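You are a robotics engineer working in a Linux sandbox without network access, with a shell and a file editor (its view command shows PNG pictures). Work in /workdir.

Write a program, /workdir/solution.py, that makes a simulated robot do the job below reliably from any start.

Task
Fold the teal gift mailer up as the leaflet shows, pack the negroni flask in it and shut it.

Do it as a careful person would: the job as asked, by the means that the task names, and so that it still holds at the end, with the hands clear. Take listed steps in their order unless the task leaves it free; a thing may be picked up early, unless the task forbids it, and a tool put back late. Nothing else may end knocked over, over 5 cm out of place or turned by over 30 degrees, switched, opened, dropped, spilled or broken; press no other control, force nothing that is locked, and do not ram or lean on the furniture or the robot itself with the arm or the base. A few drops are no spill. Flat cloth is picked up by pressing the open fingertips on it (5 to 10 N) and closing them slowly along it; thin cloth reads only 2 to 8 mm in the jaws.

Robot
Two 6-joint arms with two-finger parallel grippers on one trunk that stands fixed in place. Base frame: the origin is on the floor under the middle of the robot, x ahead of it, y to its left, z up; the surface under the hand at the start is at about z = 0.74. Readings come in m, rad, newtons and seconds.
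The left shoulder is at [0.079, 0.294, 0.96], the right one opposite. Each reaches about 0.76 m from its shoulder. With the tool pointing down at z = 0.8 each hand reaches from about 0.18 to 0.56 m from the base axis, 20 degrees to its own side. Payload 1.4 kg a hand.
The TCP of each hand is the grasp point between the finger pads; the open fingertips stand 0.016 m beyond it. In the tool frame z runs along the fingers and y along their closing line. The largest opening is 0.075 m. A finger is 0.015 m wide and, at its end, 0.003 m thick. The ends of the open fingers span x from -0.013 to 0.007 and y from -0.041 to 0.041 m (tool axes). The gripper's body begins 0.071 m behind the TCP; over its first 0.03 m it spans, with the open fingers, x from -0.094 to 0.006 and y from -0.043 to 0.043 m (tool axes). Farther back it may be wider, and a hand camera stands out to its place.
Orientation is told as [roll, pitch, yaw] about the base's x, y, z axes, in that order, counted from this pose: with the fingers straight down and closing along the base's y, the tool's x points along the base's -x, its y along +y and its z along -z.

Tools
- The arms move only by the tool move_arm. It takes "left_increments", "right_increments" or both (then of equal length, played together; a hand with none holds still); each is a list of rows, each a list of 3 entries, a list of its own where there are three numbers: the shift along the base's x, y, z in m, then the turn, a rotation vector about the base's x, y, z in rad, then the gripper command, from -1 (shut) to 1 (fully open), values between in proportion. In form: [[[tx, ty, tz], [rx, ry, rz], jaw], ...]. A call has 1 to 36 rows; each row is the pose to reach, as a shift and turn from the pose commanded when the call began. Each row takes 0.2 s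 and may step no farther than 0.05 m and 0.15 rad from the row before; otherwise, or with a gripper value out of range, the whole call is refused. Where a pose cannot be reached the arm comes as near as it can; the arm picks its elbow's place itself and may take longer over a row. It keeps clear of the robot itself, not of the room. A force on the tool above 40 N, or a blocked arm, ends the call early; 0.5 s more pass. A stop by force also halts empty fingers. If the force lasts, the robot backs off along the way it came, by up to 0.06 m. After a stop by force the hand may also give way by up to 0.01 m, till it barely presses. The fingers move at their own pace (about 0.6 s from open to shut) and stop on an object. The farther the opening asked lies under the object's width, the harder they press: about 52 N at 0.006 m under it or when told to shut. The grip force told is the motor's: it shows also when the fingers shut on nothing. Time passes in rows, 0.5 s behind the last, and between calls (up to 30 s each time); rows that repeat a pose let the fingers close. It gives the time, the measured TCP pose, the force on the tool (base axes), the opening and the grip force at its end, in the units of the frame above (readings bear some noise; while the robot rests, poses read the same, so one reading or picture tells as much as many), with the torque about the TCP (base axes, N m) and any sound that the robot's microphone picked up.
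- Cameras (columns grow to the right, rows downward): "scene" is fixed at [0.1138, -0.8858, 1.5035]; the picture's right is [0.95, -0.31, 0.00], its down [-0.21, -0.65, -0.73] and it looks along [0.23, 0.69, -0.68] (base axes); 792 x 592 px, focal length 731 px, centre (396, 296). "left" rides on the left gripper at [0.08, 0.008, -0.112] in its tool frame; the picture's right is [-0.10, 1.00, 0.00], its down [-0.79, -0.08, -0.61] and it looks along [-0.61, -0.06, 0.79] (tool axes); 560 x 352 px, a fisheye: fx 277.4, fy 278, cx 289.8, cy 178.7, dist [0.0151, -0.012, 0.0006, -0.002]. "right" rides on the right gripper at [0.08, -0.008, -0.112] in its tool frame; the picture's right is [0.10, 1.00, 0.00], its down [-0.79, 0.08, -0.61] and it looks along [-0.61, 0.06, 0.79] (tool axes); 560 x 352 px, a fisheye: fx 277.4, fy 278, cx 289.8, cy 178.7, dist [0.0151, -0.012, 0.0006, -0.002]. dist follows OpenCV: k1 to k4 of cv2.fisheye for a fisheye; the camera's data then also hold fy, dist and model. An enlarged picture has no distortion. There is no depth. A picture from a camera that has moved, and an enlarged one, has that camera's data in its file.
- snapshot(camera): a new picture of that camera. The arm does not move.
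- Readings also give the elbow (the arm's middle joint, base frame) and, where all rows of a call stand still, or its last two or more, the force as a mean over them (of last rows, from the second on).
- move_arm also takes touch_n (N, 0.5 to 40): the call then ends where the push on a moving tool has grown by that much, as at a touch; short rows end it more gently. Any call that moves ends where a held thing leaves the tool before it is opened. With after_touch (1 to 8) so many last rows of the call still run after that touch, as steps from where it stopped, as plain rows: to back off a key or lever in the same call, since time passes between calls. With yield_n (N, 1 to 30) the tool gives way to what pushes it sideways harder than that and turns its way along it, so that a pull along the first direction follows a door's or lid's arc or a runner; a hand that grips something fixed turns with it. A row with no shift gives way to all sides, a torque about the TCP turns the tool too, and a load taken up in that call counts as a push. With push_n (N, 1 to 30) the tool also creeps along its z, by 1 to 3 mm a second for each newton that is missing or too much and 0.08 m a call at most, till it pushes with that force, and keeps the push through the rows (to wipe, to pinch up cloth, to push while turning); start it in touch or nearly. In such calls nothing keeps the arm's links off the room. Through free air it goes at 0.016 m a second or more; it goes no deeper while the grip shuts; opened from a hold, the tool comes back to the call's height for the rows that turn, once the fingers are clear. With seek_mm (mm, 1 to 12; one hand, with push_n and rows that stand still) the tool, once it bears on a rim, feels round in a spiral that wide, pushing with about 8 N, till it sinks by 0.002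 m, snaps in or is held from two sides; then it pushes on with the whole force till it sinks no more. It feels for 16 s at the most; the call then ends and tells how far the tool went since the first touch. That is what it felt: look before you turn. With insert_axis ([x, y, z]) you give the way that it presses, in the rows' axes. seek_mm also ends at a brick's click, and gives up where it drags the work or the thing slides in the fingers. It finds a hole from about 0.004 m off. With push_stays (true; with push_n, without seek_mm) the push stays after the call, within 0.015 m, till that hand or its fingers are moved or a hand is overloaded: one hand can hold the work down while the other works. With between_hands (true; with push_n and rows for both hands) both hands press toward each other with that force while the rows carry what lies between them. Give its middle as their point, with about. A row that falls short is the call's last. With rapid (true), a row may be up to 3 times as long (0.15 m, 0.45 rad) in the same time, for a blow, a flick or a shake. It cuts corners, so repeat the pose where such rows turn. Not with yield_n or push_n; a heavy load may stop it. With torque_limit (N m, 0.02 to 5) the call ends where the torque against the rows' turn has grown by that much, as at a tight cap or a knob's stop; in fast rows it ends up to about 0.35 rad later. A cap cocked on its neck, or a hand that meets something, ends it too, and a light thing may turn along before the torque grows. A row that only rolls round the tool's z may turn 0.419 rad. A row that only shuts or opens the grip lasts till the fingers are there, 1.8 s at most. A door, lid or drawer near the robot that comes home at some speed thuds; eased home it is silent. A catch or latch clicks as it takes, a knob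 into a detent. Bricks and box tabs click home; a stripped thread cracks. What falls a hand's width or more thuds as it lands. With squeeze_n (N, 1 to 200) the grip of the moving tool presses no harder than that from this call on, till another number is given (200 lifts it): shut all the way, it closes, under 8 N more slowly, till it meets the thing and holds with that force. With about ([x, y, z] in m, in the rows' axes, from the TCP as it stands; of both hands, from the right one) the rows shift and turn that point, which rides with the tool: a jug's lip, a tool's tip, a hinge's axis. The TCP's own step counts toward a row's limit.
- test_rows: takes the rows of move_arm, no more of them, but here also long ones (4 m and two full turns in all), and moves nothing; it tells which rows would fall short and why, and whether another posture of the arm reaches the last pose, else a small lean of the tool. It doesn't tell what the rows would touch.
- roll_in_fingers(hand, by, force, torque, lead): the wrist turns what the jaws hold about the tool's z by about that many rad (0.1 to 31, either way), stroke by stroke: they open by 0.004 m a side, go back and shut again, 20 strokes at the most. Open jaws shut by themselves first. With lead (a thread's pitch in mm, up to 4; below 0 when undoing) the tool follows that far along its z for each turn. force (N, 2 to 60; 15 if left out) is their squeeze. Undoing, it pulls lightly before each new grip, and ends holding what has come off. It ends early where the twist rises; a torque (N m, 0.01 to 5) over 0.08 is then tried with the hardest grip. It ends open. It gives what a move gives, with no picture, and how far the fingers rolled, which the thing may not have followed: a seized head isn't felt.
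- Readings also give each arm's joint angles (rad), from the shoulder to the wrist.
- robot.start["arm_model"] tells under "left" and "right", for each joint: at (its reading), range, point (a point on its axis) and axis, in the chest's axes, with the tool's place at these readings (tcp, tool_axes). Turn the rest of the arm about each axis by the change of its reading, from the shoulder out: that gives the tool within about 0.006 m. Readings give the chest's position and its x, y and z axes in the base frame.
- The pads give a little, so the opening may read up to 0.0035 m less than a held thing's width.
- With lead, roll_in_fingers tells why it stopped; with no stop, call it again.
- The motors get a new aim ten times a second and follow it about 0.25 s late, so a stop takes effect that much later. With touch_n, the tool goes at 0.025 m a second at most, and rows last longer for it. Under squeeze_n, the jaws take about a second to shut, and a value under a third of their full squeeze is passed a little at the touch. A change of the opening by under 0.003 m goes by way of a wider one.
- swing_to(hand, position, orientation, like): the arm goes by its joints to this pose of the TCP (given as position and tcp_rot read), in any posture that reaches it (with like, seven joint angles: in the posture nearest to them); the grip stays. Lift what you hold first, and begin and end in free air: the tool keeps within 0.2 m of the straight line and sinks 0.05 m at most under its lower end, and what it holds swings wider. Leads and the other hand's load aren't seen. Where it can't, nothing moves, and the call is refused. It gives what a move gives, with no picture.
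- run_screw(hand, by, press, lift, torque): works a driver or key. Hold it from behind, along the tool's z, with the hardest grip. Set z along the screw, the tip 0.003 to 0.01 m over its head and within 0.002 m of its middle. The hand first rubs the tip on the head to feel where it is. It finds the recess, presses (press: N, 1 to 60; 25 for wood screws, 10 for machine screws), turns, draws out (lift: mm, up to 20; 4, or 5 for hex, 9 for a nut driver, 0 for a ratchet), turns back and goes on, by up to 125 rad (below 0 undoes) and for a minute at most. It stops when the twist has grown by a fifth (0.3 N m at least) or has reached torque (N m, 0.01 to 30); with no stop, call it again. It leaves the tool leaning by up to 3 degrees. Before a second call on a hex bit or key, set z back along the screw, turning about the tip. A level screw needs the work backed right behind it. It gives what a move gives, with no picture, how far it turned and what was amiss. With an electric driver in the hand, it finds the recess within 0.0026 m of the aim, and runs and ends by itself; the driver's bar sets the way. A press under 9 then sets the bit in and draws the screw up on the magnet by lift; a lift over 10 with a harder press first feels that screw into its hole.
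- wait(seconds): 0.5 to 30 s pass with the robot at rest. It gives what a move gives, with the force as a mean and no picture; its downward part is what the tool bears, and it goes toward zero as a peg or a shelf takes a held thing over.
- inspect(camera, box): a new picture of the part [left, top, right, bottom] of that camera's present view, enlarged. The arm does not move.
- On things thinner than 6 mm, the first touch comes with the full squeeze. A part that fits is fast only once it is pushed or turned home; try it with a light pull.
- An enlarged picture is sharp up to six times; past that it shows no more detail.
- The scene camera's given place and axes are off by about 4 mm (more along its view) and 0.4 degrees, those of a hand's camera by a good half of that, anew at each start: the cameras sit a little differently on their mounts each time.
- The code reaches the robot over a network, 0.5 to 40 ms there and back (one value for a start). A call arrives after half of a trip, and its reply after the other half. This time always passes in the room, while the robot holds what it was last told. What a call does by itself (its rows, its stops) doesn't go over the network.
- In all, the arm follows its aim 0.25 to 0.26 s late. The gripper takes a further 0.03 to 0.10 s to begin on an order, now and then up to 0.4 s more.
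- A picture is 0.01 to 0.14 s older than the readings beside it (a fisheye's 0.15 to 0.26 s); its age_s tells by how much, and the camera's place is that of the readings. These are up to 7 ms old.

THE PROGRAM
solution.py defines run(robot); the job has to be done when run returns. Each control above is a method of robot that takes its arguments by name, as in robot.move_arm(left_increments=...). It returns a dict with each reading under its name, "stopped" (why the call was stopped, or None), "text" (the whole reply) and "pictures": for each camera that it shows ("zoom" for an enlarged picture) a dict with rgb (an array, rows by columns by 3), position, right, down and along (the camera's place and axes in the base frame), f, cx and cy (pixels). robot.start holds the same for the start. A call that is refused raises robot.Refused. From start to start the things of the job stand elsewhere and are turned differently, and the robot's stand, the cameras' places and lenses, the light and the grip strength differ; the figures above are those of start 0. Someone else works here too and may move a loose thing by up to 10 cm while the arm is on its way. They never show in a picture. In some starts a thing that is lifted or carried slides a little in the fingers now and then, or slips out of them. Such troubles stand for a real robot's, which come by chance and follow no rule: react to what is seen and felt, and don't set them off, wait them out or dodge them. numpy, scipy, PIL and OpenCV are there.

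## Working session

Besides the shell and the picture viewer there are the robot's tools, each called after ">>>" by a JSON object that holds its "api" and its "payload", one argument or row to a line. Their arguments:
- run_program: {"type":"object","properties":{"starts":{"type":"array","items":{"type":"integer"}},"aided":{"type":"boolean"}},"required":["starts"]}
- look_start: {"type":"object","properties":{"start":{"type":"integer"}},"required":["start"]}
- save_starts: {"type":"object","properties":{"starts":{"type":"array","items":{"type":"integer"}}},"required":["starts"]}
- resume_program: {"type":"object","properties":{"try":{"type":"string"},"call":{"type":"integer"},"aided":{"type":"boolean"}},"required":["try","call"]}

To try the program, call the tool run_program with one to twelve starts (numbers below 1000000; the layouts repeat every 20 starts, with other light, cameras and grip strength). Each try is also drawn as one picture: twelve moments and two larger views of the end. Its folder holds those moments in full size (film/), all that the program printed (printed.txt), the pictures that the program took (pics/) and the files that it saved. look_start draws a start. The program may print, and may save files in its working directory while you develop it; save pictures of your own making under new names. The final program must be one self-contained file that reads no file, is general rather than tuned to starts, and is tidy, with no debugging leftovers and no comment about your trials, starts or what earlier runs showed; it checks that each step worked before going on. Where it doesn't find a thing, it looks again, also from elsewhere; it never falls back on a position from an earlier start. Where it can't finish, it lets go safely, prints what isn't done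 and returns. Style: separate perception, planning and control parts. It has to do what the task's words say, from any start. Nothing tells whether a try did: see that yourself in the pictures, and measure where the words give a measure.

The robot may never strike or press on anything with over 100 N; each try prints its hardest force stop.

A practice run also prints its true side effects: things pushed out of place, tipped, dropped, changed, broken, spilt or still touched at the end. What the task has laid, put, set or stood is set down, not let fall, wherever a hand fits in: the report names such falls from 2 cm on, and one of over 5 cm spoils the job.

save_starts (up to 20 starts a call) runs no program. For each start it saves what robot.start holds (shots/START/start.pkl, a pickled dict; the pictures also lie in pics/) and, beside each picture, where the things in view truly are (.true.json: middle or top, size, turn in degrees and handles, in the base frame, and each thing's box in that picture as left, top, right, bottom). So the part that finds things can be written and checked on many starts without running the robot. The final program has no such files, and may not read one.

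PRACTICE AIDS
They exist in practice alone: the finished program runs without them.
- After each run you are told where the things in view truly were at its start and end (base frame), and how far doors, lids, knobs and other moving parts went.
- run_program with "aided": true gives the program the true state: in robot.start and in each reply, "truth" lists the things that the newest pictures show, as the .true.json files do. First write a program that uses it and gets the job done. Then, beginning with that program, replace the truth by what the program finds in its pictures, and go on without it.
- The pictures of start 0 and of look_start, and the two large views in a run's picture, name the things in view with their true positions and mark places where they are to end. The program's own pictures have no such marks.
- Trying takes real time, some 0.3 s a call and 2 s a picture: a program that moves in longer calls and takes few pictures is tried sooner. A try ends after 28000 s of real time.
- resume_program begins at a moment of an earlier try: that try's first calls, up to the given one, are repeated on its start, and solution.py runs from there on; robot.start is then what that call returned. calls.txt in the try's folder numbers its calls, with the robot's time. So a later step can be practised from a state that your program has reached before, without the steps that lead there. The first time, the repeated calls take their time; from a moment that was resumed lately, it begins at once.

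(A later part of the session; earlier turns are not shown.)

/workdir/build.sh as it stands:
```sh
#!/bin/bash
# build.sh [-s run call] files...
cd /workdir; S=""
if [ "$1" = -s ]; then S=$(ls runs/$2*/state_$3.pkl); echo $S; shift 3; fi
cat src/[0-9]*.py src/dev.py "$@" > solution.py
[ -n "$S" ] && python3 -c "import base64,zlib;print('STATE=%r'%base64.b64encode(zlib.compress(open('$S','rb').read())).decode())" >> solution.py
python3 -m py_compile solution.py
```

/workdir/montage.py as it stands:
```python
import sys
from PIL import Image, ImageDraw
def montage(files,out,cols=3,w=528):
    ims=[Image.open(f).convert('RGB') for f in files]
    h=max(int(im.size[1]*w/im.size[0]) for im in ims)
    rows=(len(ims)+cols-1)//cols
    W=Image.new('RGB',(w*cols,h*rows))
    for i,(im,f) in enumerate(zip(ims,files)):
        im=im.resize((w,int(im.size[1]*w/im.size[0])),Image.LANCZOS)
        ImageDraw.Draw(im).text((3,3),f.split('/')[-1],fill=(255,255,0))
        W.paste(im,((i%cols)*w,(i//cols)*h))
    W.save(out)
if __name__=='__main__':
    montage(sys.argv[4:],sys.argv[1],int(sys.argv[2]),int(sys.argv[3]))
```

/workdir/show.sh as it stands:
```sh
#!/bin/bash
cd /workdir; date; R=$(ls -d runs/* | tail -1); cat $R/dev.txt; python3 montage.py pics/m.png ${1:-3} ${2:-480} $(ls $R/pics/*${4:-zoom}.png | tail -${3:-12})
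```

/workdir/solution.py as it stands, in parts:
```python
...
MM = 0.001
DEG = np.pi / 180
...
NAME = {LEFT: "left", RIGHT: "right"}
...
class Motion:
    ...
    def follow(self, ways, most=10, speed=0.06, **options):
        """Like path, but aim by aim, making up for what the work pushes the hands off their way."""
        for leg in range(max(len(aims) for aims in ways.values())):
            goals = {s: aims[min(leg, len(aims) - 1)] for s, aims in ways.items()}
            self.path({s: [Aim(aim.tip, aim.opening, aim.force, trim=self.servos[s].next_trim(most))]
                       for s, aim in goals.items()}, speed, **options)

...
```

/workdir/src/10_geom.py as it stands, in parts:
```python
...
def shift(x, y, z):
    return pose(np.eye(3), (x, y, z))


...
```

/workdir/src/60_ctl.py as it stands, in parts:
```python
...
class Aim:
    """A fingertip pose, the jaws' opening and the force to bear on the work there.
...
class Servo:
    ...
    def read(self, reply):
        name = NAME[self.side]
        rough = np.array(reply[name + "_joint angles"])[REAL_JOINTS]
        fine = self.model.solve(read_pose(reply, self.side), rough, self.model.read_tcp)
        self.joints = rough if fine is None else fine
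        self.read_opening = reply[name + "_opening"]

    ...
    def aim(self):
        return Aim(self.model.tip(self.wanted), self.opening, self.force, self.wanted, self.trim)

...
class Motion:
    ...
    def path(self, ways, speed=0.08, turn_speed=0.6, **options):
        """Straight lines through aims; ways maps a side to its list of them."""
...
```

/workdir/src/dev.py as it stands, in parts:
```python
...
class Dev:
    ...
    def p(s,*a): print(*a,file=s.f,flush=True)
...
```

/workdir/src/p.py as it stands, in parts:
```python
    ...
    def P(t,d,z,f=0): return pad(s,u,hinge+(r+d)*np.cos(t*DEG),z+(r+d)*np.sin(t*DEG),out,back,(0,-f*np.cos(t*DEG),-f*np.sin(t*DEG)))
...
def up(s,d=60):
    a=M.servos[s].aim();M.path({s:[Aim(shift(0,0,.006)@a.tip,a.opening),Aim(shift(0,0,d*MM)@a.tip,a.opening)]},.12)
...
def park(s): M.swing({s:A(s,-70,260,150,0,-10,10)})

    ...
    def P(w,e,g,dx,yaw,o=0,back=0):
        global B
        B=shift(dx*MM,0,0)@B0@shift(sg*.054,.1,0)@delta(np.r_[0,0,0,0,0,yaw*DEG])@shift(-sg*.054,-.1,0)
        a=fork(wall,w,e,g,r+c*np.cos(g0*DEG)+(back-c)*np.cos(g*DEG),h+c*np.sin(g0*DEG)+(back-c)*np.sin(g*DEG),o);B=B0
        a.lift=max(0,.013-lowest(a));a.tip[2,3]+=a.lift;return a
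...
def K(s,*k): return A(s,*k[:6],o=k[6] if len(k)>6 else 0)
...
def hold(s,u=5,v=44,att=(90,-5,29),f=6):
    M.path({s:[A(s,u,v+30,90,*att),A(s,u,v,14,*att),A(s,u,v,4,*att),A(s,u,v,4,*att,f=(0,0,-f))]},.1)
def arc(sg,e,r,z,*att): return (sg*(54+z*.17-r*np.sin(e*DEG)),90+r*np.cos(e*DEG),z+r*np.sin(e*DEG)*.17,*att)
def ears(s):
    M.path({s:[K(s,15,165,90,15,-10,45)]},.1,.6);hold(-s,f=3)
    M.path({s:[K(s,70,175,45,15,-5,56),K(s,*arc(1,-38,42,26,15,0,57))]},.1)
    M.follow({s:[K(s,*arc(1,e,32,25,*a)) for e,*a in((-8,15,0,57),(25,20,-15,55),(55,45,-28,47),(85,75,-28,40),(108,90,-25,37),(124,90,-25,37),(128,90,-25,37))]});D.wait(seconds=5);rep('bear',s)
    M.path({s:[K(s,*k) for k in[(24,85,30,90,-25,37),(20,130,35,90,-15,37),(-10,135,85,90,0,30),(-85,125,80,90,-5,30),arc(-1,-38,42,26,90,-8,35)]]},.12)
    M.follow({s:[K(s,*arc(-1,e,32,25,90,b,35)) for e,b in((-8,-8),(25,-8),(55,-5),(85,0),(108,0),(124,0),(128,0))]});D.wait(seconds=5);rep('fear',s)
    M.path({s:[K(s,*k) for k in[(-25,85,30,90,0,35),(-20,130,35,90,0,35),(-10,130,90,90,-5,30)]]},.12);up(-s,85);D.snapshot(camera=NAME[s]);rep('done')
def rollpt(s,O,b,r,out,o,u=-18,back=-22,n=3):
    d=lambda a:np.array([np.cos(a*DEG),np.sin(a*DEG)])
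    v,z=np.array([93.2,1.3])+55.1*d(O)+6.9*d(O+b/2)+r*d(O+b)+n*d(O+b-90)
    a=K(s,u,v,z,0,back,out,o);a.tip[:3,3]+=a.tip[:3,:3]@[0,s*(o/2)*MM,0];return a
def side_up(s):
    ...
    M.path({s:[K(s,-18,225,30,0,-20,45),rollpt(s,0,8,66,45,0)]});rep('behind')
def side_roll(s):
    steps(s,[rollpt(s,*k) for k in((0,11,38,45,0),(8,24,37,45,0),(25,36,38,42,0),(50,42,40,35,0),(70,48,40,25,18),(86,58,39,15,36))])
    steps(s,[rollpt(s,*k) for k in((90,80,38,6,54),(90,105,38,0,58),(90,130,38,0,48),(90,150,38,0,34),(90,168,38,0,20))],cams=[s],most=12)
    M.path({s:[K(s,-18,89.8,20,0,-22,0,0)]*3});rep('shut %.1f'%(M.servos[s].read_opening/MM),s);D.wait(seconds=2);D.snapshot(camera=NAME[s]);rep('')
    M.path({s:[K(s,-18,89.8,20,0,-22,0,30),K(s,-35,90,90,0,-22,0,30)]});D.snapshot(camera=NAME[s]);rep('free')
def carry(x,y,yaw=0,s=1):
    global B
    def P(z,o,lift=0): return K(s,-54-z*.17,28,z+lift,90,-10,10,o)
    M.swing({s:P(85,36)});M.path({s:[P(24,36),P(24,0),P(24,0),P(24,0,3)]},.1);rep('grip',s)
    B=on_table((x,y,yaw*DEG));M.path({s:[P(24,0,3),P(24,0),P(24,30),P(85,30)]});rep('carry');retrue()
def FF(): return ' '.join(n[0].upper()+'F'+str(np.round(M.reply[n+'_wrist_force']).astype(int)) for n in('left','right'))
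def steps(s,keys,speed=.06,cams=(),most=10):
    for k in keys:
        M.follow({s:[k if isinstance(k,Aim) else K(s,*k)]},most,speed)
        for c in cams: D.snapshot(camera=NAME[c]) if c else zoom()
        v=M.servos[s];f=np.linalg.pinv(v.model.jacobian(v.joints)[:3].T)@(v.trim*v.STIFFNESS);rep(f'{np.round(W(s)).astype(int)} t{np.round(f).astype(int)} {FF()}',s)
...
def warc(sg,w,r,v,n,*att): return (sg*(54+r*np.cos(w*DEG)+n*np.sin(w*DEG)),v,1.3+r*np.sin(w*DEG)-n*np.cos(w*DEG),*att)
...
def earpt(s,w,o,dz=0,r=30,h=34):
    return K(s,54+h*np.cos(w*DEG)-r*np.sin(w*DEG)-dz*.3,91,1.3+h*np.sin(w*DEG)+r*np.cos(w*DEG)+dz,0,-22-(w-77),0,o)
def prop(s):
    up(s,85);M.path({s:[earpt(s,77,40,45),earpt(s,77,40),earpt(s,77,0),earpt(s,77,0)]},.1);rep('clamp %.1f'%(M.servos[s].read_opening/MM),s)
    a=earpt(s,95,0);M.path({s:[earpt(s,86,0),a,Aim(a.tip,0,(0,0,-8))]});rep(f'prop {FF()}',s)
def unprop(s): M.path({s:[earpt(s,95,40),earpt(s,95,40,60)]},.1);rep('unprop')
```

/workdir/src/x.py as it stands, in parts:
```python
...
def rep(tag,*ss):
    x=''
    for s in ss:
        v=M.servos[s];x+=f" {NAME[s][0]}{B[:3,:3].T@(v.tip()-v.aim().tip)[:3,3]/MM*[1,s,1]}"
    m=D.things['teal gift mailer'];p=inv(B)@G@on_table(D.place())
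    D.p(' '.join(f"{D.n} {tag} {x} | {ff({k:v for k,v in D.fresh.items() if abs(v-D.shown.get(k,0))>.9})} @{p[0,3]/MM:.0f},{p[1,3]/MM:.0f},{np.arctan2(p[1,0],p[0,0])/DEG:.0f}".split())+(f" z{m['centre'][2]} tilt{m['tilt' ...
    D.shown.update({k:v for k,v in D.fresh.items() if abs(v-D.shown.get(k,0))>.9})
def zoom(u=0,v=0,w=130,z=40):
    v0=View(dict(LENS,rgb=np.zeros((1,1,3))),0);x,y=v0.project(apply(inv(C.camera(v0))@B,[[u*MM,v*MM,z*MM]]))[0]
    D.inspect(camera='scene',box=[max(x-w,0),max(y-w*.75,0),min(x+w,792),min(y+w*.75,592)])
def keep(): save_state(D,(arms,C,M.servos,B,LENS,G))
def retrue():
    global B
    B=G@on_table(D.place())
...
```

>>> {"api": "resume_program", "payload": {
  "try": "047_start0",
  "call": 207,
  "aided": true
}}

```text
start 0: the program ran to its end; ended at 402 s after 38 calls; force stops 0; side effects: none; picture: runs/051_start0/film.png
truly, at the start (base frame, m): teal gift mailer middle [0.29, -0.026, 0.741], turned -94.0 degrees; negroni flask middle [0.45, 0.341, 0.753], turned 97.0 degrees; teal gift mailer inside top [0.294, -0.026, 0.743], turned -94.0 degrees; teal gift mailer left inner wall middle [0.303, 0.156, 0.741], turned to 0.0 degrees (shut 90.0, open 0.0); teal gift mailer left wall top middle [0.301, 0.126, 0.741], turned to 0.0 degrees (shut 90.0, open 0.0); teal gift mailer left outer wall middle [0.299, 0.095, 0.741], turned to -0.0 degrees (shut 90.0, open 0.0); teal gift mailer left back ear middle [0.378, 0.082, 0.741], turned to 0.0 degrees (shut 90.0, open 0.0); teal gift mailer right outer wall middle [0.282, -0.146, 0.741], turned to -0.0 degrees (shut 90.0, open 0.0); teal gift mailer right front ear middle [0.203, -0.133, 0.741], turned to -0.0 degrees (shut 90.0, open 0.0); teal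 gift mailer front wall middle [0.209, -0.02, 0.741], turned to 0.0 degrees (shut 90.0, open 0.0); teal gift mailer left front ear middle [0.218, 0.093, 0.741], turned to -0.0 degrees (shut 90.0, open 0.0); teal gift mailer right wall top middle [0.28, -0.177, 0.741], turned to 0.0 degrees (shut 90.0, open 0.0); teal gift mailer left lid wing middle [0.459, 0.065, 0.741], turned to 0.0 degrees (shut 90.0, open 0.0); teal gift mailer right back ear middle [0.363, -0.144, 0.741], turned to 0.0 degrees (shut 90.0, open 0.0); teal gift mailer back wall middle [0.372, -0.031, 0.741], turned to -0.0 degrees (shut 90.0, open 0.0); teal gift mailer right inner wall middle [0.278, -0.207, 0.741], turned to 0.0 degrees (shut 90.0, open 0.0)
truly, at the end (base frame, m): teal gift mailer middle [0.386, 0.04, 0.741], turned -97.0 degrees; negroni flask middle [0.452, 0.347, 0.753], turned 94.0 degrees; teal gift mailer inside top [0.39, 0.04, 0.743], turned -97.0 degrees; teal gift mailer left front ear middle [0.363, 0.137, 0.771], turned to 81.3 degrees (shut 90.0, open 0.0); teal gift mailer right front ear middle [0.338, -0.049, 0.771], turned to 79.1 degrees (shut 90.0, open 0.0); teal gift mailer right lid wing middle [0.448, -0.071, 0.847], turned to 0.8 degrees (shut 90.0, open 0.0); teal gift mailer right back ear middle [0.41, -0.059, 0.772], turned to 77.4 degrees (shut 90.0, open 0.0); teal gift mailer right outer wall middle [0.37, -0.08, 0.742], turned to 0.8 degrees (shut 90.0, open 0.0); teal gift mailer left back ear middle [0.434, 0.129, 0.772], turned to 78.2 degrees (shut 90.0, open 0.0); teal gift mailer left outer wall middle [0.401, 0.16, 0.742], turned to 0.1 degrees (shut 90.0, open 0.0); teal gift mailer left lid wing middle [0.475, 0.131, 0.847], turned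 to 0.3 degrees (shut 90.0, open 0.0); teal gift mailer lid middle [0.462, 0.03, 0.847], turned to -0.5 degrees (shut 90.0, open 0.0); teal gift mailer right wall top middle [0.366, -0.11, 0.742], turned to 0.9 degrees (shut 90.0, open 0.0); teal gift mailer front wall middle [0.328, 0.048, 0.768], turned to 80.4 degrees (shut 90.0, open 0.0); teal gift mailer left wall top middle [0.405, 0.19, 0.743], turned to 27.1 degrees (shut 90.0, open 0.0); teal gift mailer left inner wall middle [0.409, 0.216, 0.758], turned to 3.0 degrees (shut 90.0, open 0.0)
truly, parts that move: teal gift mailer left inner wall turns from 90 (shut) to 0 (open) degrees: 0 at the start, 0 to 16.2 on the way, 3 at the end; teal gift mailer left wall top turns from 90 (shut) to 0 (open) degrees: 0 at the start, 0 to 53 on the way, 27.1 at the end; teal gift mailer left outer wall turns from 90 (shut) to 0 (open) degrees: -0 at the start, -0.1 to 6.2 on the way, 0.1 at the end; teal gift mailer left back ear turns from 90 (shut) to 0 (open) degrees: 0 at the start, 0 to 78.3 on the way, 78.2 at the end; teal gift mailer right outer wall turns from 90 (shut) to 0 (open) degrees: -0 at the start, -0 to 0.8 on the way, 0.8 at the end; teal gift mailer right front ear turns from 90 (shut) to 0 (open) degrees: -0 at the start, -0 to 79.3 on the way, 79.1 at the end; teal gift mailer front wall turns from 90 (shut) to 0 (open) degrees: 0 at the start, 0 to 80.8 on the way, 80.4 at the end; teal gift mailer left front ear turns from 90 (shut) to 0 (open) degrees: -0 at the start, -0 to 89.3 on the way, 81.3 at the end
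```

```bash
cd /workdir && ./show.sh 4 420 8 '[tm]'
```

```text
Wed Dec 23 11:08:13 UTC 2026
208 start | Lfear=81 Rfear=79 Rbear=77 Rwing=1.1 front=80 back=76 Lbear=78 @0,0,-0
212 seat l[-3. 3. 1.] | @0,0,-0
213 pry l[-2.7 2.9 -3.8] | Linner=15 Ltop=21 Louter=1.9 @0,0,-0
214 (4, 52) LF[ 0 5 -1] RF[-2 -2 18] l[-2.5 4.6 -3.4] | Linner=16 Ltop=32 Louter=0.9 @0,0,-0
215 (4, 64) LF[1 3 1] RF[-3 -3 19] l[-2.7 5.1 -2.6] | Ltop=44 @0,0,-0
216 (4, 74) LF[0 3 2] RF[-2 -2 18] l[-2.9 6.8 -1.9] | Ltop=52 @0,0,-0
218 up | Linner=2.9 Ltop=25 @0,0,-0
219 behind | @0,0,-0
== checkpoint 219
221 clamp 2.2 r[-0.2 -1.2 -0.9] | Rbear=90 back=74 Rinner=1.0 @1,0,-0
222 prop LF[ 0 -1 2] RF[-2 2 9] r[-2.4 0.9 -1.9] | Rbear=88 back=92 @2,0,-2
== checkpoint 222
223 [-19 192 6] t[0 0 1] LF[ 2 2 -3] RF[0 2 6] l[-1.1 -1.2 -0.5] | Linner=3.9 @2,0,-2
224 [-17 188 27] t[0 1 1] LF[ 2 2 -3] RF[0 2 5] l[ 0.9 0.7 -1. ] | Linner=6.2 Ltop=32 Louter=4.2 @2,0,-2
225 [-18 170 59] t[-1 1 2] LF[ 3 2 -2] RF[-2 -1 7] l[-0.1 1. -2.3] | Linner=13 Ltop=52 Louter=6.2 @2,0,-1 z0.743 tilt1
226 [-19 129 95] t[-1 1 3] LF[ 2 0 -2] RF[-1 0 3] l[-1. -3. 4.4] | Linner=3.0 Ltop=27 Louter=-0.1 @2,0,-2
227 [-16 104 94] t[0 1 1] LF[ 2 0 -1] RF[-1 -1 5] l[1.6 0.7 1.5] | @2,0,-2
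228 [-18 80 83] t[-1 0 0] LF[-3 1 0] RF[-1 0 4] l[-1.1 -2. -0.2] | @2,0,-2
230 [-18 78 68] t[0 1 1] LF[-3 2 -1] RF[-2 -1 4] l[-0.3 -1. -0.4] | @2,0,-2
232 [-18 82 55] t[0 1 1] LF[-3 2 0] RF[-2 0 4] l[0.4 2.7 0.8] | @2,0,-2
234 [-21 81 36] t[0 0 0] LF[-1 0 1] RF[-1 -1 4] l[-3. 0.9 -0.8] | @2,0,-2
236 [-18 83 27] t[0 0 0] LF[0 0 2] RF[-1 0 4] l[ 0.1 0.9 -0.1] | Lfear=82 @2,0,-2
238 [-19 86 20] t[0 0 0] LF[0 0 2] RF[-2 0 4] l[-0.8 0.3 -0.8] | Lfear=86 @2,0,-2
239 shut 2.2 l[ 1.2 -0.1 -0.4] | Lfear=89 @3,-2,-2
241 | @3,-2,-1
243 free | Lfear=81 @3,-2,-1
244 unprop | Rbear=77 @3,-2,-1
== checkpoint 245
```

```bash
cd /workdir && python3 - <<'E'
s=open('src/p.py').read()
s=s.replace("    a=earpt(s,95,0);M.path({s:[earpt(s,86,0),a,Aim(a.tip,0,(0,0,-8))]});rep(f'prop {FF()}',s)","    M.path({s:[Aim(earpt(s,79,0).tip,0,(0,0,-8))]})\ndef prop2(s): M.path({s:[Aim(earpt(s,w,0).tip,0,(0,0,-8)) for w in(86,94)]});rep(f'prop {FF()}',s)")
s=s.replace("(70,48,40,25,18),(86,58,39,15,36))])\n","(70,48,40,25,18),(86,50,39,15,36))]);prop2(-s);keep()\n")
open('src/p.py','w').write(s)
E
cat > src/e6.py <<'E'
def experiment():
    rep('start');prop(-1);side_roll(1);unprop(-1);zoom();keep()
E
./build.sh -s 051 219 src/x.py src/p.py src/e6.py && timeout 250 python3 dry.py
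```

```text
runs/051_start0/state_219.pkl
dry done
```

>>> {"api": "resume_program", "payload": {
  "try": "051_start0",
  "call": 219,
  "aided": true
}}

```text
start 0: the program ran to its end; ended at 402 s after 28 calls; force stops 0; side effects: none; picture: runs/052_start0/film.png
truly, at the start (base frame, m): teal gift mailer middle [0.29, -0.026, 0.741], turned -94.0 degrees; negroni flask middle [0.45, 0.341, 0.753], turned 97.0 degrees; teal gift mailer inside top [0.294, -0.026, 0.743], turned -94.0 degrees; teal gift mailer left inner wall middle [0.303, 0.156, 0.741], turned to 0.0 degrees (shut 90.0, open 0.0); teal gift mailer left wall top middle [0.301, 0.126, 0.741], turned to 0.0 degrees (shut 90.0, open 0.0); teal gift mailer left outer wall middle [0.299, 0.095, 0.741], turned to -0.0 degrees (shut 90.0, open 0.0); teal gift mailer left back ear middle [0.378, 0.082, 0.741], turned to 0.0 degrees (shut 90.0, open 0.0); teal gift mailer right outer wall middle [0.282, -0.146, 0.741], turned to -0.0 degrees (shut 90.0, open 0.0); teal gift mailer right front ear middle [0.203, -0.133, 0.741], turned to -0.0 degrees (shut 90.0, open 0.0); teal gift mailer front wall middle [0.209, -0.02, 0.741], turned to 0.0 degrees (shut 90.0, open 0.0); teal gift mailer left front ear middle [0.218, 0.093, 0.741], turned to -0.0 degrees (shut 90.0, open 0.0); teal gift mailer right wall top middle [0.28, -0.177, 0.741], turned to 0.0 degrees (shut 90.0, open 0.0); teal gift mailer left lid wing middle [0.459, 0.065, 0.741], turned to 0.0 degrees (shut 90.0, open 0.0); teal gift mailer right back ear middle [0.363, -0.144, 0.741], turned to 0.0 degrees (shut 90.0, open 0.0); teal gift mailer back wall middle [0.372, -0.031, 0.741], turned to -0.0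 degrees (shut 90.0, open 0.0); teal gift mailer right inner wall middle [0.278, -0.207, 0.741], turned to 0.0 degrees (shut 90.0, open 0.0)
truly, at the end (base frame, m): teal gift mailer middle [0.382, 0.041, 0.741], turned -94.0 degrees; negroni flask middle [0.452, 0.347, 0.753], turned 94.0 degrees; teal gift mailer inside top [0.386, 0.041, 0.743], turned -94.0 degrees; teal gift mailer left inner wall middle [0.39, 0.145, 0.803], turned to 62.3 degrees (shut 90.0, open 0.0); teal gift mailer left front ear middle [0.354, 0.137, 0.771], turned to 81.3 degrees (shut 90.0, open 0.0); teal gift mailer right front ear middle [0.34, -0.051, 0.771], turned to 79.1 degrees (shut 90.0, open 0.0); teal gift mailer left wall top middle [0.391, 0.169, 0.787], turned to 39.2 degrees (shut 90.0, open 0.0); teal gift mailer right back ear middle [0.412, -0.057, 0.772], turned to 77.4 degrees (shut 90.0, open 0.0); teal gift mailer right lid wing middle [0.452, -0.066, 0.847], turned to 0.9 degrees (shut 90.0, open 0.0); teal gift mailer left outer wall middle [0.39, 0.152, 0.763], turned to 50.1 degrees (shut 90.0, open 0.0); teal gift mailer left back ear middle [0.426, 0.133, 0.772], turned to 78.5 degrees (shut 90.0, open 0.0); teal gift mailer right outer wall middle [0.373, -0.08, 0.742], turned to 0.8 degrees (shut 90.0, open 0.0); teal gift mailer left lid wing middle [0.468, 0.137, 0.847], turned to -1.4 degrees (shut 90.0, open 0.0); teal gift mailer right wall top middle [0.371, -0.111, 0.742], turned to 0.9 degrees (shut 90.0, open 0.0); teal gift mailer lid middle [0.46, 0.035, 0.846], turned to -1.2 degrees (shut 90.0, open 0.0); teal gift mailer front wall middle [0.324, 0.045, 0.768], turned to 80.4 degrees (shut 90.0, open 0.0)
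truly, parts that move: teal gift mailer left inner wall turns from 90 (shut) to 0 (open) degrees: 0 at the start, 0 to 111.1 on the way, 62.3 at the end; teal gift mailer left wall top turns from 90 (shut) to 0 (open) degrees: 0 at the start, 0 to 71.9 on the way, 39.2 at the end; teal gift mailer left outer wall turns from 90 (shut) to 0 (open) degrees: -0 at the start, -0 to 90 on the way, 50.1 at the end; teal gift mailer left back ear turns from 90 (shut) to 0 (open) degrees: 0 at the start, 0 to 89.5 on the way, 78.5 at the end; teal gift mailer right outer wall turns from 90 (shut) to 0 (open) degrees: -0 at the start, -0 to 2.2 on the way, 0.8 at the end; teal gift mailer right front ear turns from 90 (shut) to 0 (open) degrees: -0 at the start, -0 to 79.3 on the way, 79.1 at the end; teal gift mailer front wall turns from 90 (shut) to 0 (open) degrees: 0 at the start, 0 to 81.9 on the way, 80.4 at the end; teal gift mailer left front ear turns from 90 (shut) to 0 (open) degrees: -0 at the start, -0 to 89.9 on the way, 81.3 at the end
```

```bash
cd /workdir && ./show.sh 4 420 8 '[tm]'
```

```text
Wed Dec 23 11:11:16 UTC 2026
220 start | Linner=2.9 front=80 Rfear=79 back=76 Rbear=77 Ltop=25 Lfear=81 Lbear=78 Rwing=1.1 @0,0,-0
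222 clamp 2.0 r[-0.3 -2.1 -0.1] | Rbear=90 back=74 Rinner=1.0 @2,1,-0
224 [-19 192 6] t[0 0 1] LF[ 2 2 -2] RF[0 1 9] l[-0.7 -0.6 -0.4] | back=76 @2,1,-0
225 [-18 187 27] t[0 0 1] LF[ 2 1 -2] RF[0 2 8] l[ 0.3 0.3 -1.1] | Linner=5.8 Ltop=30 Louter=5.5 @2,1,-0
226 [-19 169 59] t[-1 1 2] LF[ 2 2 -2] RF[0 2 8] l[-0.5 0. -1.6] | Rbear=92 Linner=8.9 Router=1.6 Ltop=40 Louter=14 back=82 @0,0,1 z0.749 tilt6
227 [-20 133 92] t[-1 1 3] LF[ 1 1 -3] RF[-1 1 7] l[-1.6 0.5 1.6] | Rbear=94 Linner=11 Ltop=46 Louter=36 back=80 @-5,-4,4 z0.747 tilt4
228 [-16 103 95] t[0 0 1] LF[ 0 1 -2] RF[0 1 7] l[ 1.4 -0.2 2.4] | Linner=13 Ltop=51 Louter=55 back=76 @-6,-5,5 z0.743 tilt1
229 [-14 82 90] t[0 0 0] LF[-3 1 0] RF[0 2 6] l[ 2.8 -3.9 2.3] | Rbear=96 Ltop=55 Louter=72 Lfear=84 Lbear=84 @-6,-6,5 z0.743 tilt1
230 prop LF[-4 2 1] RF[0 2 6] r[-1.3 -1.3 -1.2] | Louter=70 Lbear=88 back=91 @-5,-6,5
== checkpoint 230
232 [-15 74 71] t[-1 0 1] LF[-3 0 3] RF[0 0 5] l[ 2.9 -4.9 2. ] | Linner=15 Ltop=72 Louter=78 Lfear=86 lid=-4.4 @-6,-6,6
234 [-16 74 56] t[-1 1 1] LF[-2 0 6] RF[-1 0 6] l[ 2.3 -5. 2.6] | Linner=34 Lfear=89 @-6,-6,6
236 [-15 80 39] t[-1 2 0] LF[-1 -2 5] RF[-2 0 7] l[ 3.2 -0.3 1.4] | Ltop=36 Linner=94 Louter=85 Lfear=88 Lwing=-5.9 @-6,-6,5
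238 [-20 83 25] t[-2 2 -1] LF[-1 0 4] RF[0 1 5] l[-2.4 1.5 -1.9] | Linner=88 Louter=88 Ltop=68 Lfear=89 Rbear=95 Lbear=89 Lwing=-4.4 @-5,-4,4
240 [-21 86 19] t[-2 2 0] LF[-1 -1 4] RF[0 0 4] l[-2.5 0.3 -1.7] | Linner=100 Rbear=94 Ltop=69 Lwing=-2.6 @-4,-3,4
241 shut 8.7 l[ 1.7 -1.8 -0.1] | Linner=111 Louter=90 Rbear=93 Lwing=-1.4 @-2,-2,2
243 | front=82 @-1,-2,2
245 free | Linner=62 Lfear=81 Ltop=39 Louter=50 Lbear=88 @-1,-1,2
246 unprop | Rbear=77 Lbear=78 lid=-1.2 front=80 @-1,-1,2
== checkpoint 247
```

View /workdir/pics/m.png

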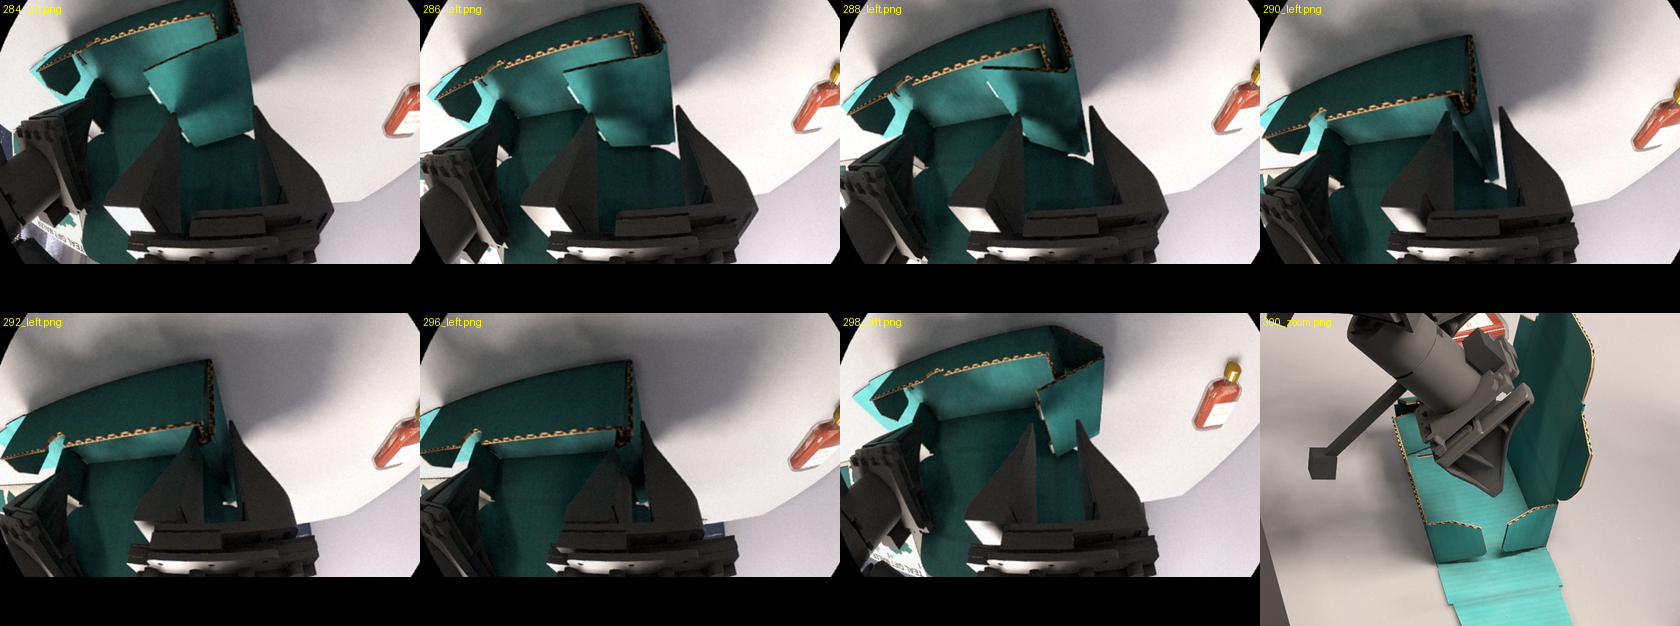

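```bash
cd /workdir && python3 - <<'E'
s=open('src/p.py').read()
i=s.index("def side_roll");j=s.index("def carry")
s=s[:i]+'''    steps(s,[rollpt(s,*k) for k in((0,11,38,45,0),(8,24,37,45,0),(25,36,37,42,0),(50,42,37,35,0),(70,48,37,28,0),(86,50,37,20,0))]);D.wait(seconds=3)
    M.path({s:[rollpt(s,*k) for k in((65,35,37,30,0),(40,25,38,35,0))]});rep('raised')
def side_roll(s):
    steps(s,[rollpt(s,*k) for k in((55,35,37,32,0),(70,45,36,25,18),(86,50,36,15,36))]);prop2(-s);keep()
    steps(s,[rollpt(s,*k) for k in((90,80,37,6,54),(90,105,39,0,58),(90,130,41,0,50),(90,150,42,0,36),(90,168,43,0,21))],cams=[s],most=12)
    M.path({s:[K(s,-18,89.8,12,0,-22,0,0)]*3});rep('shut %.1f'%(M.servos[s].read_opening/MM),s);D.wait(seconds=2);D.snapshot(camera=NAME[s]);rep('')
    M.path({s:[K(s,-18,89.8,12,0,-22,0,30),K(s,-35,90,90,0,-22,0,30)]});D.snapshot(camera=NAME[s]);rep('free')
'''+s[j:]
s=s.replace("def P(z,o,lift=0): return K(s,-54-z*.17,28,z+lift,90,-10,10,o)","def P(z,o,lift=0): return K(s,-54-z*.03,28,z+lift,90,-2,10,o)")
s=s.replace("def arc(sg,e,r,z,*att): return (sg*(54+z*.17-r*np.sin(e*DEG)),90+r*np.cos(e*DEG),z+r*np.sin(e*DEG)*.17,*att)","def arc(sg,e,r,z,*att): l=.17 if sg>0 else .05;return (sg*(54+z*l-r*np.sin(e*DEG)),90+r*np.cos(e*DEG),z+r*np.sin(e*DEG)*l,*att)")
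s+='''def press_front(peak=156):
    at=(90,-25,30);hold(-1,30,30,(90,0,29),f=8)
    M.path({1:[K(1,-80,100,90,*at),K(1,-88,45,60,*at),K(1,*warc(-1,58,44,45,4,*at))]},.12)
    for w in (78,100,120,140,peak,peak): M.follow({1:[K(1,*warc(-1,w,42,45,3.5,*at))]},8);rep(f'f{w} {FF()}',1)
    D.wait(seconds=5);M.path({1:[K(1,*warc(-1,w,42,45,5,*at)) for w in(135,115,95,75)]+[K(1,-70,110,90,*at)]});up(-1,85);rep('rel')
'''
open('src/p.py','w').write(s)
E
cat > src/e6.py <<'E'
def experiment():
    rep('start');press_front();retrue();keep();ears(1);retrue();keep();side_up(1);keep();prop(-1);side_roll(1);unprop(-1);zoom();keep()
E
./build.sh -s 041 132 src/x.py src/p.py src/e6.py && timeout 250 python3 dry.py; head -30 runs/045*/dev.txt; tail -c 600 runs/045*/solution.py 2>/dev/null | head -c 100; ls runs/045*
```

```text
runs/041_start0/state_132.pkl
134 M.path({s:[A(s,u,v+30,90,*att),A(s,u,v,14,*att),A( [((rail, rail), 8)]
140 self.path({s: [Aim(aim.tip, aim.opening, aim.force [((rail, rail), 5)]
141 self.path({s: [Aim(aim.tip, aim.opening, aim.force [((rail, rail), 5)]
dry done
144 bear l[-0.1 -0.1 -0.9] | Lbear=135 back=73 front=78 Rfear=-1.3 Lwing=1.3 Lfear=5.3 Rtop=1.1 @-0,-0,0
153 fear l[-0.5 -0.6 -0.5] | Lfear=140 Lbear=78 front=71 back=70 Rinner=1.2 Rwing=1.2 @4,2,-1
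156 done | Lfear=81 @4,2,-1
159 grip l[0.6 0.2 0. ] | front=78 back=69 @-0,-1,-0 z0.744 tilt3
160 carry | @1,3,4
172 bear r[-2.2 2.2 -1.8] | Rbear=133 back=76 @0,0,0
181 fear r[ 6.9 -16.8 9.3] | Rfear=137 Rbear=77 front=72 back=74 @10,13,1
184 done | Rfear=79 @9,12,1
187 grip l[ 2.3 -0.2 0.1] | front=77 back=72 @3,-0,-0 z0.744 tilt2
188 carry | front=79 @2,0,-0
== checkpoint 188
193 pry z0 -2.8 seat [-2.6 -1.7 -0.4] o 30.8 l[-2.4 4.2 -3.8] | Linner=13 Ltop=13 Louter=3.1 @-0,0,0
195 off | Linner=-0.3 Ltop=-0.4 Louter=0.3 @-0,0,0
196 under l[-0.5 -0.2 -0.1] | @-0,0,0
197 [ -5 202 20] t[0 0 0] LF[ 3 1 -2] RF[-2 -2 17] l[-0.3 0.7 -0.3] | @-0,0,0
198 [ -5 193 42] t[0 0 0] LF[ 1 1 -3] RF[-2 -2 18] l[-0.3 1.1 -0.5] | @-0,0,0
199 [ -7 165 73] t[ 0 -1 0] LF[ 3 2 -2] RF[-1 -3 17] l[ 1. -0.7 1.9] | @-0,0,0
200 [ -8 132 92] t[ 0 -1 -1] LF[ 3 1 -1] RF[-1 -2 18] l[-0. -2.3 0.7] | @-0,0,0
201 [ -6 104 95] t[ 0 0 -1] LF[ 0 -1 -2] RF[-1 -1 17] l[ 1.4 -1.5 1.7] | @-0,0,0
202 [-8 83 84] t[ 0 1 -1] LF[-3 1 1] RF[-2 -2 17] l[-0.5 -0.7 -0.6] | @-0,0,0
== checkpoint 202
204 [-8 83 67] t[ 0 1 -1] LF[-2 2 1] RF[-2 -3 17] l[-0.1 3.8 -1.4] | @-0,0,0
206 [-8 81 53] t[0 0 0] LF[-3 2 1] RF[-4 -3 16] l[ 0.4 1.4 -1. ] | @-0,0,0
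208 [-10 80 37] t[0 0 1] LF[0 0 2] RF[-3 -4 17] l[-1.9 0.4 -0.5] | @-0,0,0
210 [-6 82 27] t[0 0 1] LF[-1 0 2] RF[-3 -4 17] l[2. 0.4 0.7] | @-0,0,0
212 [-7 85 20] t[0 0 1] LF[0 0 2] RF[-4 -4 17] l[ 0.8 -0.6 -0.5] | Lfear=86 @-0,0,0
213 shut 2.0 l[ 1.7 0.5 -0. ] | Lfear=91 @-0,0,0
215 | @-0,0,0
217 free | Lfear=81 @-0,0,0
== checkpoint 219
JECzDgrTPJQQz4MtZm5ib+AxgfV459gytIrJnE1IoOvCVKkcVnBUYx+SvfOQvExNgoKUYHiFZJ5UeGwpaUvcf/Bxj/qJpqtDMul3calls.txt
dev.txt
film
film.png
pics
printed.txt
solution.py
state_188.pkl
state_202.pkl
state_219.pkl
```

```bash
cd /workdir && sed -i 's/at=(90,-25,30);hold(-1,30,30,(90,0,29),f=8)/at=(90,-30,30);M.path({1:[K(1,-80,130,90,*at)]},.15);hold(-1,28,38,(90,0,29),f=8)/; s/M.path({1:\[K(1,-80,100,90,\*at),K(1,-88,45,60/M.path({1:[K(1,-88,45,60/; s/return K(s,-54-z\*.03,28,z+lift,90,-2,10,o)/return K(s,-54-z*.03,28,z+lift,90,2,10,o)/' src/p.py
cat > src/e6.py <<'E'
def experiment():
    rep('start');press_front();retrue();keep();ears(1);retrue();park(-1);carry(.37,.05);keep();side_up(1);keep();prop(-1);side_roll(1);unprop(-1);zoom();keep()
E
./build.sh -s 041 132 src/x.py src/p.py src/e6.py && timeout 250 python3 dry.py
```

```text
runs/041_start0/state_132.pkl
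dry done
```

>>> {"api": "resume_program", "payload": {
  "try": "041_start0",
  "call": 132,
  "aided": true
}}

```text
start 0: the program ran to its end; ended at 335 s after 83 calls; force stops 0; side effects: none; picture: runs/053_start0/film.png
truly, at the start (base frame, m): teal gift mailer middle [0.29, -0.026, 0.741], turned -94.0 degrees; negroni flask middle [0.45, 0.341, 0.753], turned 97.0 degrees; teal gift mailer inside top [0.294, -0.026, 0.743], turned -94.0 degrees; teal gift mailer left inner wall middle [0.303, 0.156, 0.741], turned to 0.0 degrees (shut 90.0, open 0.0); teal gift mailer left wall top middle [0.301, 0.126, 0.741], turned to 0.0 degrees (shut 90.0, open 0.0); teal gift mailer left outer wall middle [0.299, 0.095, 0.741], turned to -0.0 degrees (shut 90.0, open 0.0); teal gift mailer left back ear middle [0.378, 0.082, 0.741], turned to 0.0 degrees (shut 90.0, open 0.0); teal gift mailer right outer wall middle [0.282, -0.146, 0.741], turned to -0.0 degrees (shut 90.0, open 0.0); teal gift mailer right front ear middle [0.203, -0.133, 0.741], turned to -0.0 degrees (shut 90.0, open 0.0); teal gift mailer front wall middle [0.209, -0.02, 0.741], turned to 0.0 degrees (shut 90.0, open 0.0); teal gift mailer left front ear middle [0.218, 0.093, 0.741], turned to -0.0 degrees (shut 90.0, open 0.0); teal gift mailer right wall top middle [0.28, -0.177, 0.741], turned to 0.0 degrees (shut 90.0, open 0.0); teal gift mailer left lid wing middle [0.459, 0.065, 0.741], turned to 0.0 degrees (shut 90.0, open 0.0); teal gift mailer right back ear middle [0.363, -0.144, 0.741], turned to 0.0 degrees (shut 90.0, open 0.0); teal gift mailer back wall middle [0.372, -0.031, 0.741], turned to -0.0 degrees (shut 90.0, open 0.0); teal gift mailer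 right inner wall middle [0.278, -0.207, 0.741], turned to 0.0 degrees (shut 90.0, open 0.0)
truly, at the end (base frame, m): teal gift mailer middle [0.356, -0.003, 0.741], turned -89.0 degrees; negroni flask middle [0.45, 0.341, 0.753], turned 97.0 degrees; teal gift mailer inside top [0.36, -0.003, 0.743], turned -89.0 degrees; teal gift mailer left inner wall middle [0.355, 0.143, 0.802], turned to 3.4 degrees (shut 90.0, open 0.0); teal gift mailer left wall top middle [0.355, 0.139, 0.772], turned to 49.9 degrees (shut 90.0, open 0.0); teal gift mailer lid middle [0.447, -0.002, 0.842], turned to -0.1 degrees (shut 90.0, open 0.0); teal gift mailer left front ear middle [0.323, 0.089, 0.769], turned to 82.9 degrees (shut 90.0, open 0.0); teal gift mailer left outer wall middle [0.355, 0.114, 0.755], turned to 29.2 degrees (shut 90.0, open 0.0); teal gift mailer back wall middle [0.42, -0.003, 0.767], turned to 69.9 degrees (shut 90.0, open 0.0); teal gift mailer right lid wing middle [0.448, -0.104, 0.843], turned to 1.1 degrees (shut 90.0, open 0.0); teal gift mailer left back ear middle [0.397, 0.092, 0.774], turned to 77.2 degrees (shut 90.0, open 0.0); teal gift mailer front wall middle [0.3, -0.004, 0.769], turned to 85.9 degrees (shut 90.0, open 0.0); teal gift mailer left lid wing middle [0.446, 0.1, 0.843], turned to 1.2 degrees (shut 90.0, open 0.0); teal gift mailer right back ear middle [0.42, -0.116, 0.766], turned to -0.2 degrees (shut 90.0, open 0.0); teal gift mailer tuck flap middle [0.473, -0.002, 0.914], turned to 0.7 degrees (shut 90.0, open 0.0); teal gift mailer right front ear middle [0.295, -0.116, 0.767], turned to -15.1 degrees (shut 90.0, open 0.0)
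truly, parts that move: teal gift mailer left inner wall turns from 90 (shut) to 0 (open) degrees: 0 at the start, -3.6 to 15.6 on the way, 3.4 at the end; teal gift mailer left wall top turns from 90 (shut) to 0 (open) degrees: 0 at the start, 0 to 94.3 on the way, 49.9 at the end; teal gift mailer left outer wall turns from 90 (shut) to 0 (open) degrees: -0 at the start, -0.1 to 75 on the way, 29.2 at the end; teal gift mailer left back ear turns from 90 (shut) to 0 (open) degrees: 0 at the start, -0.8 to 133.1 on the way, 77.2 at the end; teal gift mailer right outer wall turns from 90 (shut) to 0 (open) degrees: -0 at the start, -0 to 1 on the way, 0 at the end; teal gift mailer right front ear turns from 90 (shut) to 0 (open) degrees: -0 at the start, -32.6 to -0 on the way, -15.1 at the end; teal gift mailer front wall turns from 90 (shut) to 0 (open) degrees: 0 at the start, 0 to 147.9 on the way, 85.9 at the end; teal gift mailer left front ear turns from 90 (shut) to 0 (open) degrees: -0 at the start, -33.6 to 143.8 on the way, 82.9 at the end
```

```bash
cd /workdir && ./show.sh 4 420 8 '[tm]'
```

```text
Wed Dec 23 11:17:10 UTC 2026
133 start | front=78 Lfear=5.3 back=76 Rfear=-1.3 Lwing=1.4 Rwing=1.2 @-0,-0,0
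  !! 135 move_arm ['the right forearm leant on something, up to 8 N']
137 f78 LF[-1 0 -4] RF[-4 -4 20] l[ 2.9 -3.8 2.7] | front=84 back=72 Rtop=1.1 Rinner=1.2 @-0,-0,0
138 f100 LF[-3 0 1] RF[-2 -4 20] l[-0.7 -3. 0.7] | front=100 @-0,-0,0
139 f120 LF[-4 2 2] RF[-2 -3 20] l[ 0.3 -0.8 -0.4] | front=120 Lfear=1.9 Ltop=1.0 @1,-0,0
140 f140 LF[-6 2 8] RF[-2 -3 19] l[-0.8 -0.6 -0.4] | front=137 Lfear=-3.1 Rfear=-3.6 @1,-0,0
141 f156 LF[-14 7 17] RF[-1 -5 19] l[ 1.1 -0.6 2.9] | front=146 Lfear=-24 Router=1.0 Rfear=-22 @5,1,-1
142 f156 LF[-8 4 9] RF[-2 -4 20] l[ 2. -0.6 1.9] | front=148 Lfear=-32 Rfear=-31 @5,1,-1
145 rel | Lfear=-6.5 front=88 Rfear=-15 @5,1,-1
== checkpoint 145
156 bear l[ 0.8 1.1 -0.5] | Lbear=133 @-0,-0,-0
165 fear l[ 5.4 -10.9 5. ] | Lfear=143 front=78 Lbear=77 back=70 @14,-12,-2
168 done | Lfear=83 front=76 @14,-10,-2
171 grip l[0.5 1.1 0.5] | front=90 @-1,-1,-0 z0.744 tilt3
172 carry | front=88 @-2,1,-0
== checkpoint 172
176 seat l[-4.6 3.9 1.1] | @0,0,-0
177 pry l[-3.9 1.8 -2.8] | Linner=15 Ltop=20 Louter=3.5 @0,0,-0
178 (4, 52) LF[ 0 5 -1] RF[-2 -2 17] l[-4.1 3.1 -3.4] | Ltop=33 Louter=1.6 @0,0,-0
179 (4, 64) LF[ 0 1 -1] RF[-2 -3 16] l[-3.7 2.7 -2.6] | Ltop=44 Louter=3.5 @0,0,-0
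180 (4, 74) LF[1 2 1] RF[-3 -2 17] l[-3.5 4.3 -2.2] | Ltop=52 @0,0,-0
182 up | Linner=3.1 Ltop=25 Louter=0.0 @0,0,-0
183 behind | @0,0,-0
184 [-17 193 8] t[1 0 1] LF[ 2 1 -2] RF[-1 -3 17] l[ 0.8 -0.4 1.3] | @0,0,-0
185 [-15 189 27] t[1 0 0] LF[ 1 1 -2] RF[-2 -3 17] l[ 2.6 1.7 -1. ] | Linner=5.0 Ltop=31 Louter=4.6 @0,0,-0
186 [-17 171 60] t[0 0 1] LF[ 1 1 -2] RF[-1 -2 18] l[ 0.5 1.9 -0.3] | Linner=8.9 Ltop=43 Louter=15 @0,0,-0
187 [-16 133 89] t[ 0 -1 0] LF[ 0 1 -2] RF[-2 -2 17] l[1.9 0.1 2.2] | Linner=12 Ltop=50 Louter=37 @0,0,-0
188 [-18 95 96] t[-1 -1 -1] LF[1 1 0] RF[-2 -2 17] l[-0.2 -2. 2.4] | front=86 Lfear=85 Louter=60 @0,0,-0
189 [-18 68 90] t[ 0 -1 -2] LF[-2 1 2] RF[-2 -2 16] l[-0.3 -2. -0.3] | Ltop=54 Lfear=87 Louter=75 Lbear=83 @0,0,-0
191 raised | Linner=3.8 Ltop=30 Louter=38 Lfear=83 Lbear=77 @1,0,-0
== checkpoint 191
193 clamp 0.0 r[-1.4 -0.8 -2. ] | @1,0,-0
195 [-15 130 93] t[0 0 0] LF[-1 0 -3] RF[ 4 3 -1] l[ 2.9 -0.2 2.6] | Louter=43 @1,-20,3
196 [-14 105 93] t[ 0 0 -1] LF[0 0 0] RF[ 3 3 -1] l[ 2.9 -2.1 2.8] | Linner=8.4 Ltop=47 Louter=42 @0,-32,6
197 [-15 84 86] t[-1 0 -1] LF[-3 2 2] RF[ 3 2 -1] l[ 2.5 -3.7 0.7] | Linner=13 Ltop=64 Router=0.0 @0,-41,8
198 prop LF[-3 1 2] RF[ 2 2 -2] r[-18.4 11. -12.3] | Ltop=66 Louter=38 @0,-41,8
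== checkpoint 198
200 [-16 77 69] t[-1 1 -1] LF[-2 1 3] RF[ 2 2 -1] l[ 1.8 -2.7 0.3] | Ltop=94 Louter=32 @-1,-45,8
202 [-22 84 51] t[-1 2 0] LF[-2 2 0] RF[ 2 1 -1] l[-4.1 5.3 -2. ] | Linner=2.1 Ltop=50 Louter=30 @-1,-45,9
204 [-23 82 33] t[-1 1 1] LF[1 0 2] RF[ 1 2 -1] l[-5.4 3.6 -2. ] | @-1,-45,9
206 [-17 82 22] t[0 0 1] LF[1 0 3] RF[ 2 2 -1] l[ 1. 0.6 -1.2] | Louter=34 Linner=3.3 @-1,-46,9
208 [-16 83 17] t[0 0 2] LF[-1 -1 7] RF[ 1 1 -2] l[ 2.2 -1.9 1.2] | Ltop=66 Louter=25 @-5,-51,6
209 shut 15.1 l[ 7.9 -9.4 5.2] | Ltop=78 Linner=-3.5 Louter=27 @-14,-57,-0 z0.743 tilt1
211 | @-14,-57,-1 z0.743 tilt1
213 free | Linner=3.4 Ltop=50 Louter=29 @-18,-53,1
214 unprop | @-18,-53,1
== checkpoint 215
```

```bash
cd /workdir && cat > src/e6.py <<'E'
def wipe(s,sq,u=-18):
    P=lambda z,o:K(s,u,89.8,z,0,-22,0,o)
    M.path({s:[P(14,16),P(34,16)]});M.path({s:[P(34,0)]*5},squeeze_n=sq);rep('sq %.1f'%(M.servos[s].read_opening/MM),s)
    M.path({s:[P(10,0)]},.03);rep('wipe %.1f '%(M.servos[s].read_opening/MM)+FF(),s)
def experiment():
    s=1;retrue();rep('start')
    steps(s,[rollpt(s,*k) for k in((90,80,37,6,54),(90,105,39,0,58),(90,130,41,0,50),(90,150,42,0,36),(90,168,43,0,21))],most=12)
    keep();wipe(s,5);wipe(s,9)
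    M.path({s:[K(s,-18,89.8,14,0,-22,0,14)]})
    a=M.servos[-1].aim();M.path({-1:[Aim(a.tip,.04),Aim(shift(-.015,0,.06)@a.tip,.04)]});rep('unprop')
    at=(90,-20,30);M.path({-1:[K(-1,-85,60,90,*at),K(-1,-80,40,42,*at),K(-1,-56,40,42,*at)]});rep('front',-1)
    wipe(s,5);wipe(s,9)
    M.path({s:[K(s,-18,89.8,12,0,-22,0,30),K(s,-35,90,90,0,-22,0,30)]});D.snapshot(camera=NAME[s]);rep('free');keep()
E
./build.sh -s 052 230 src/x.py src/p.py src/e6.py && timeout 250 python3 dry.py
```

```text
runs/052_start0/state_230.pkl
dry done
```

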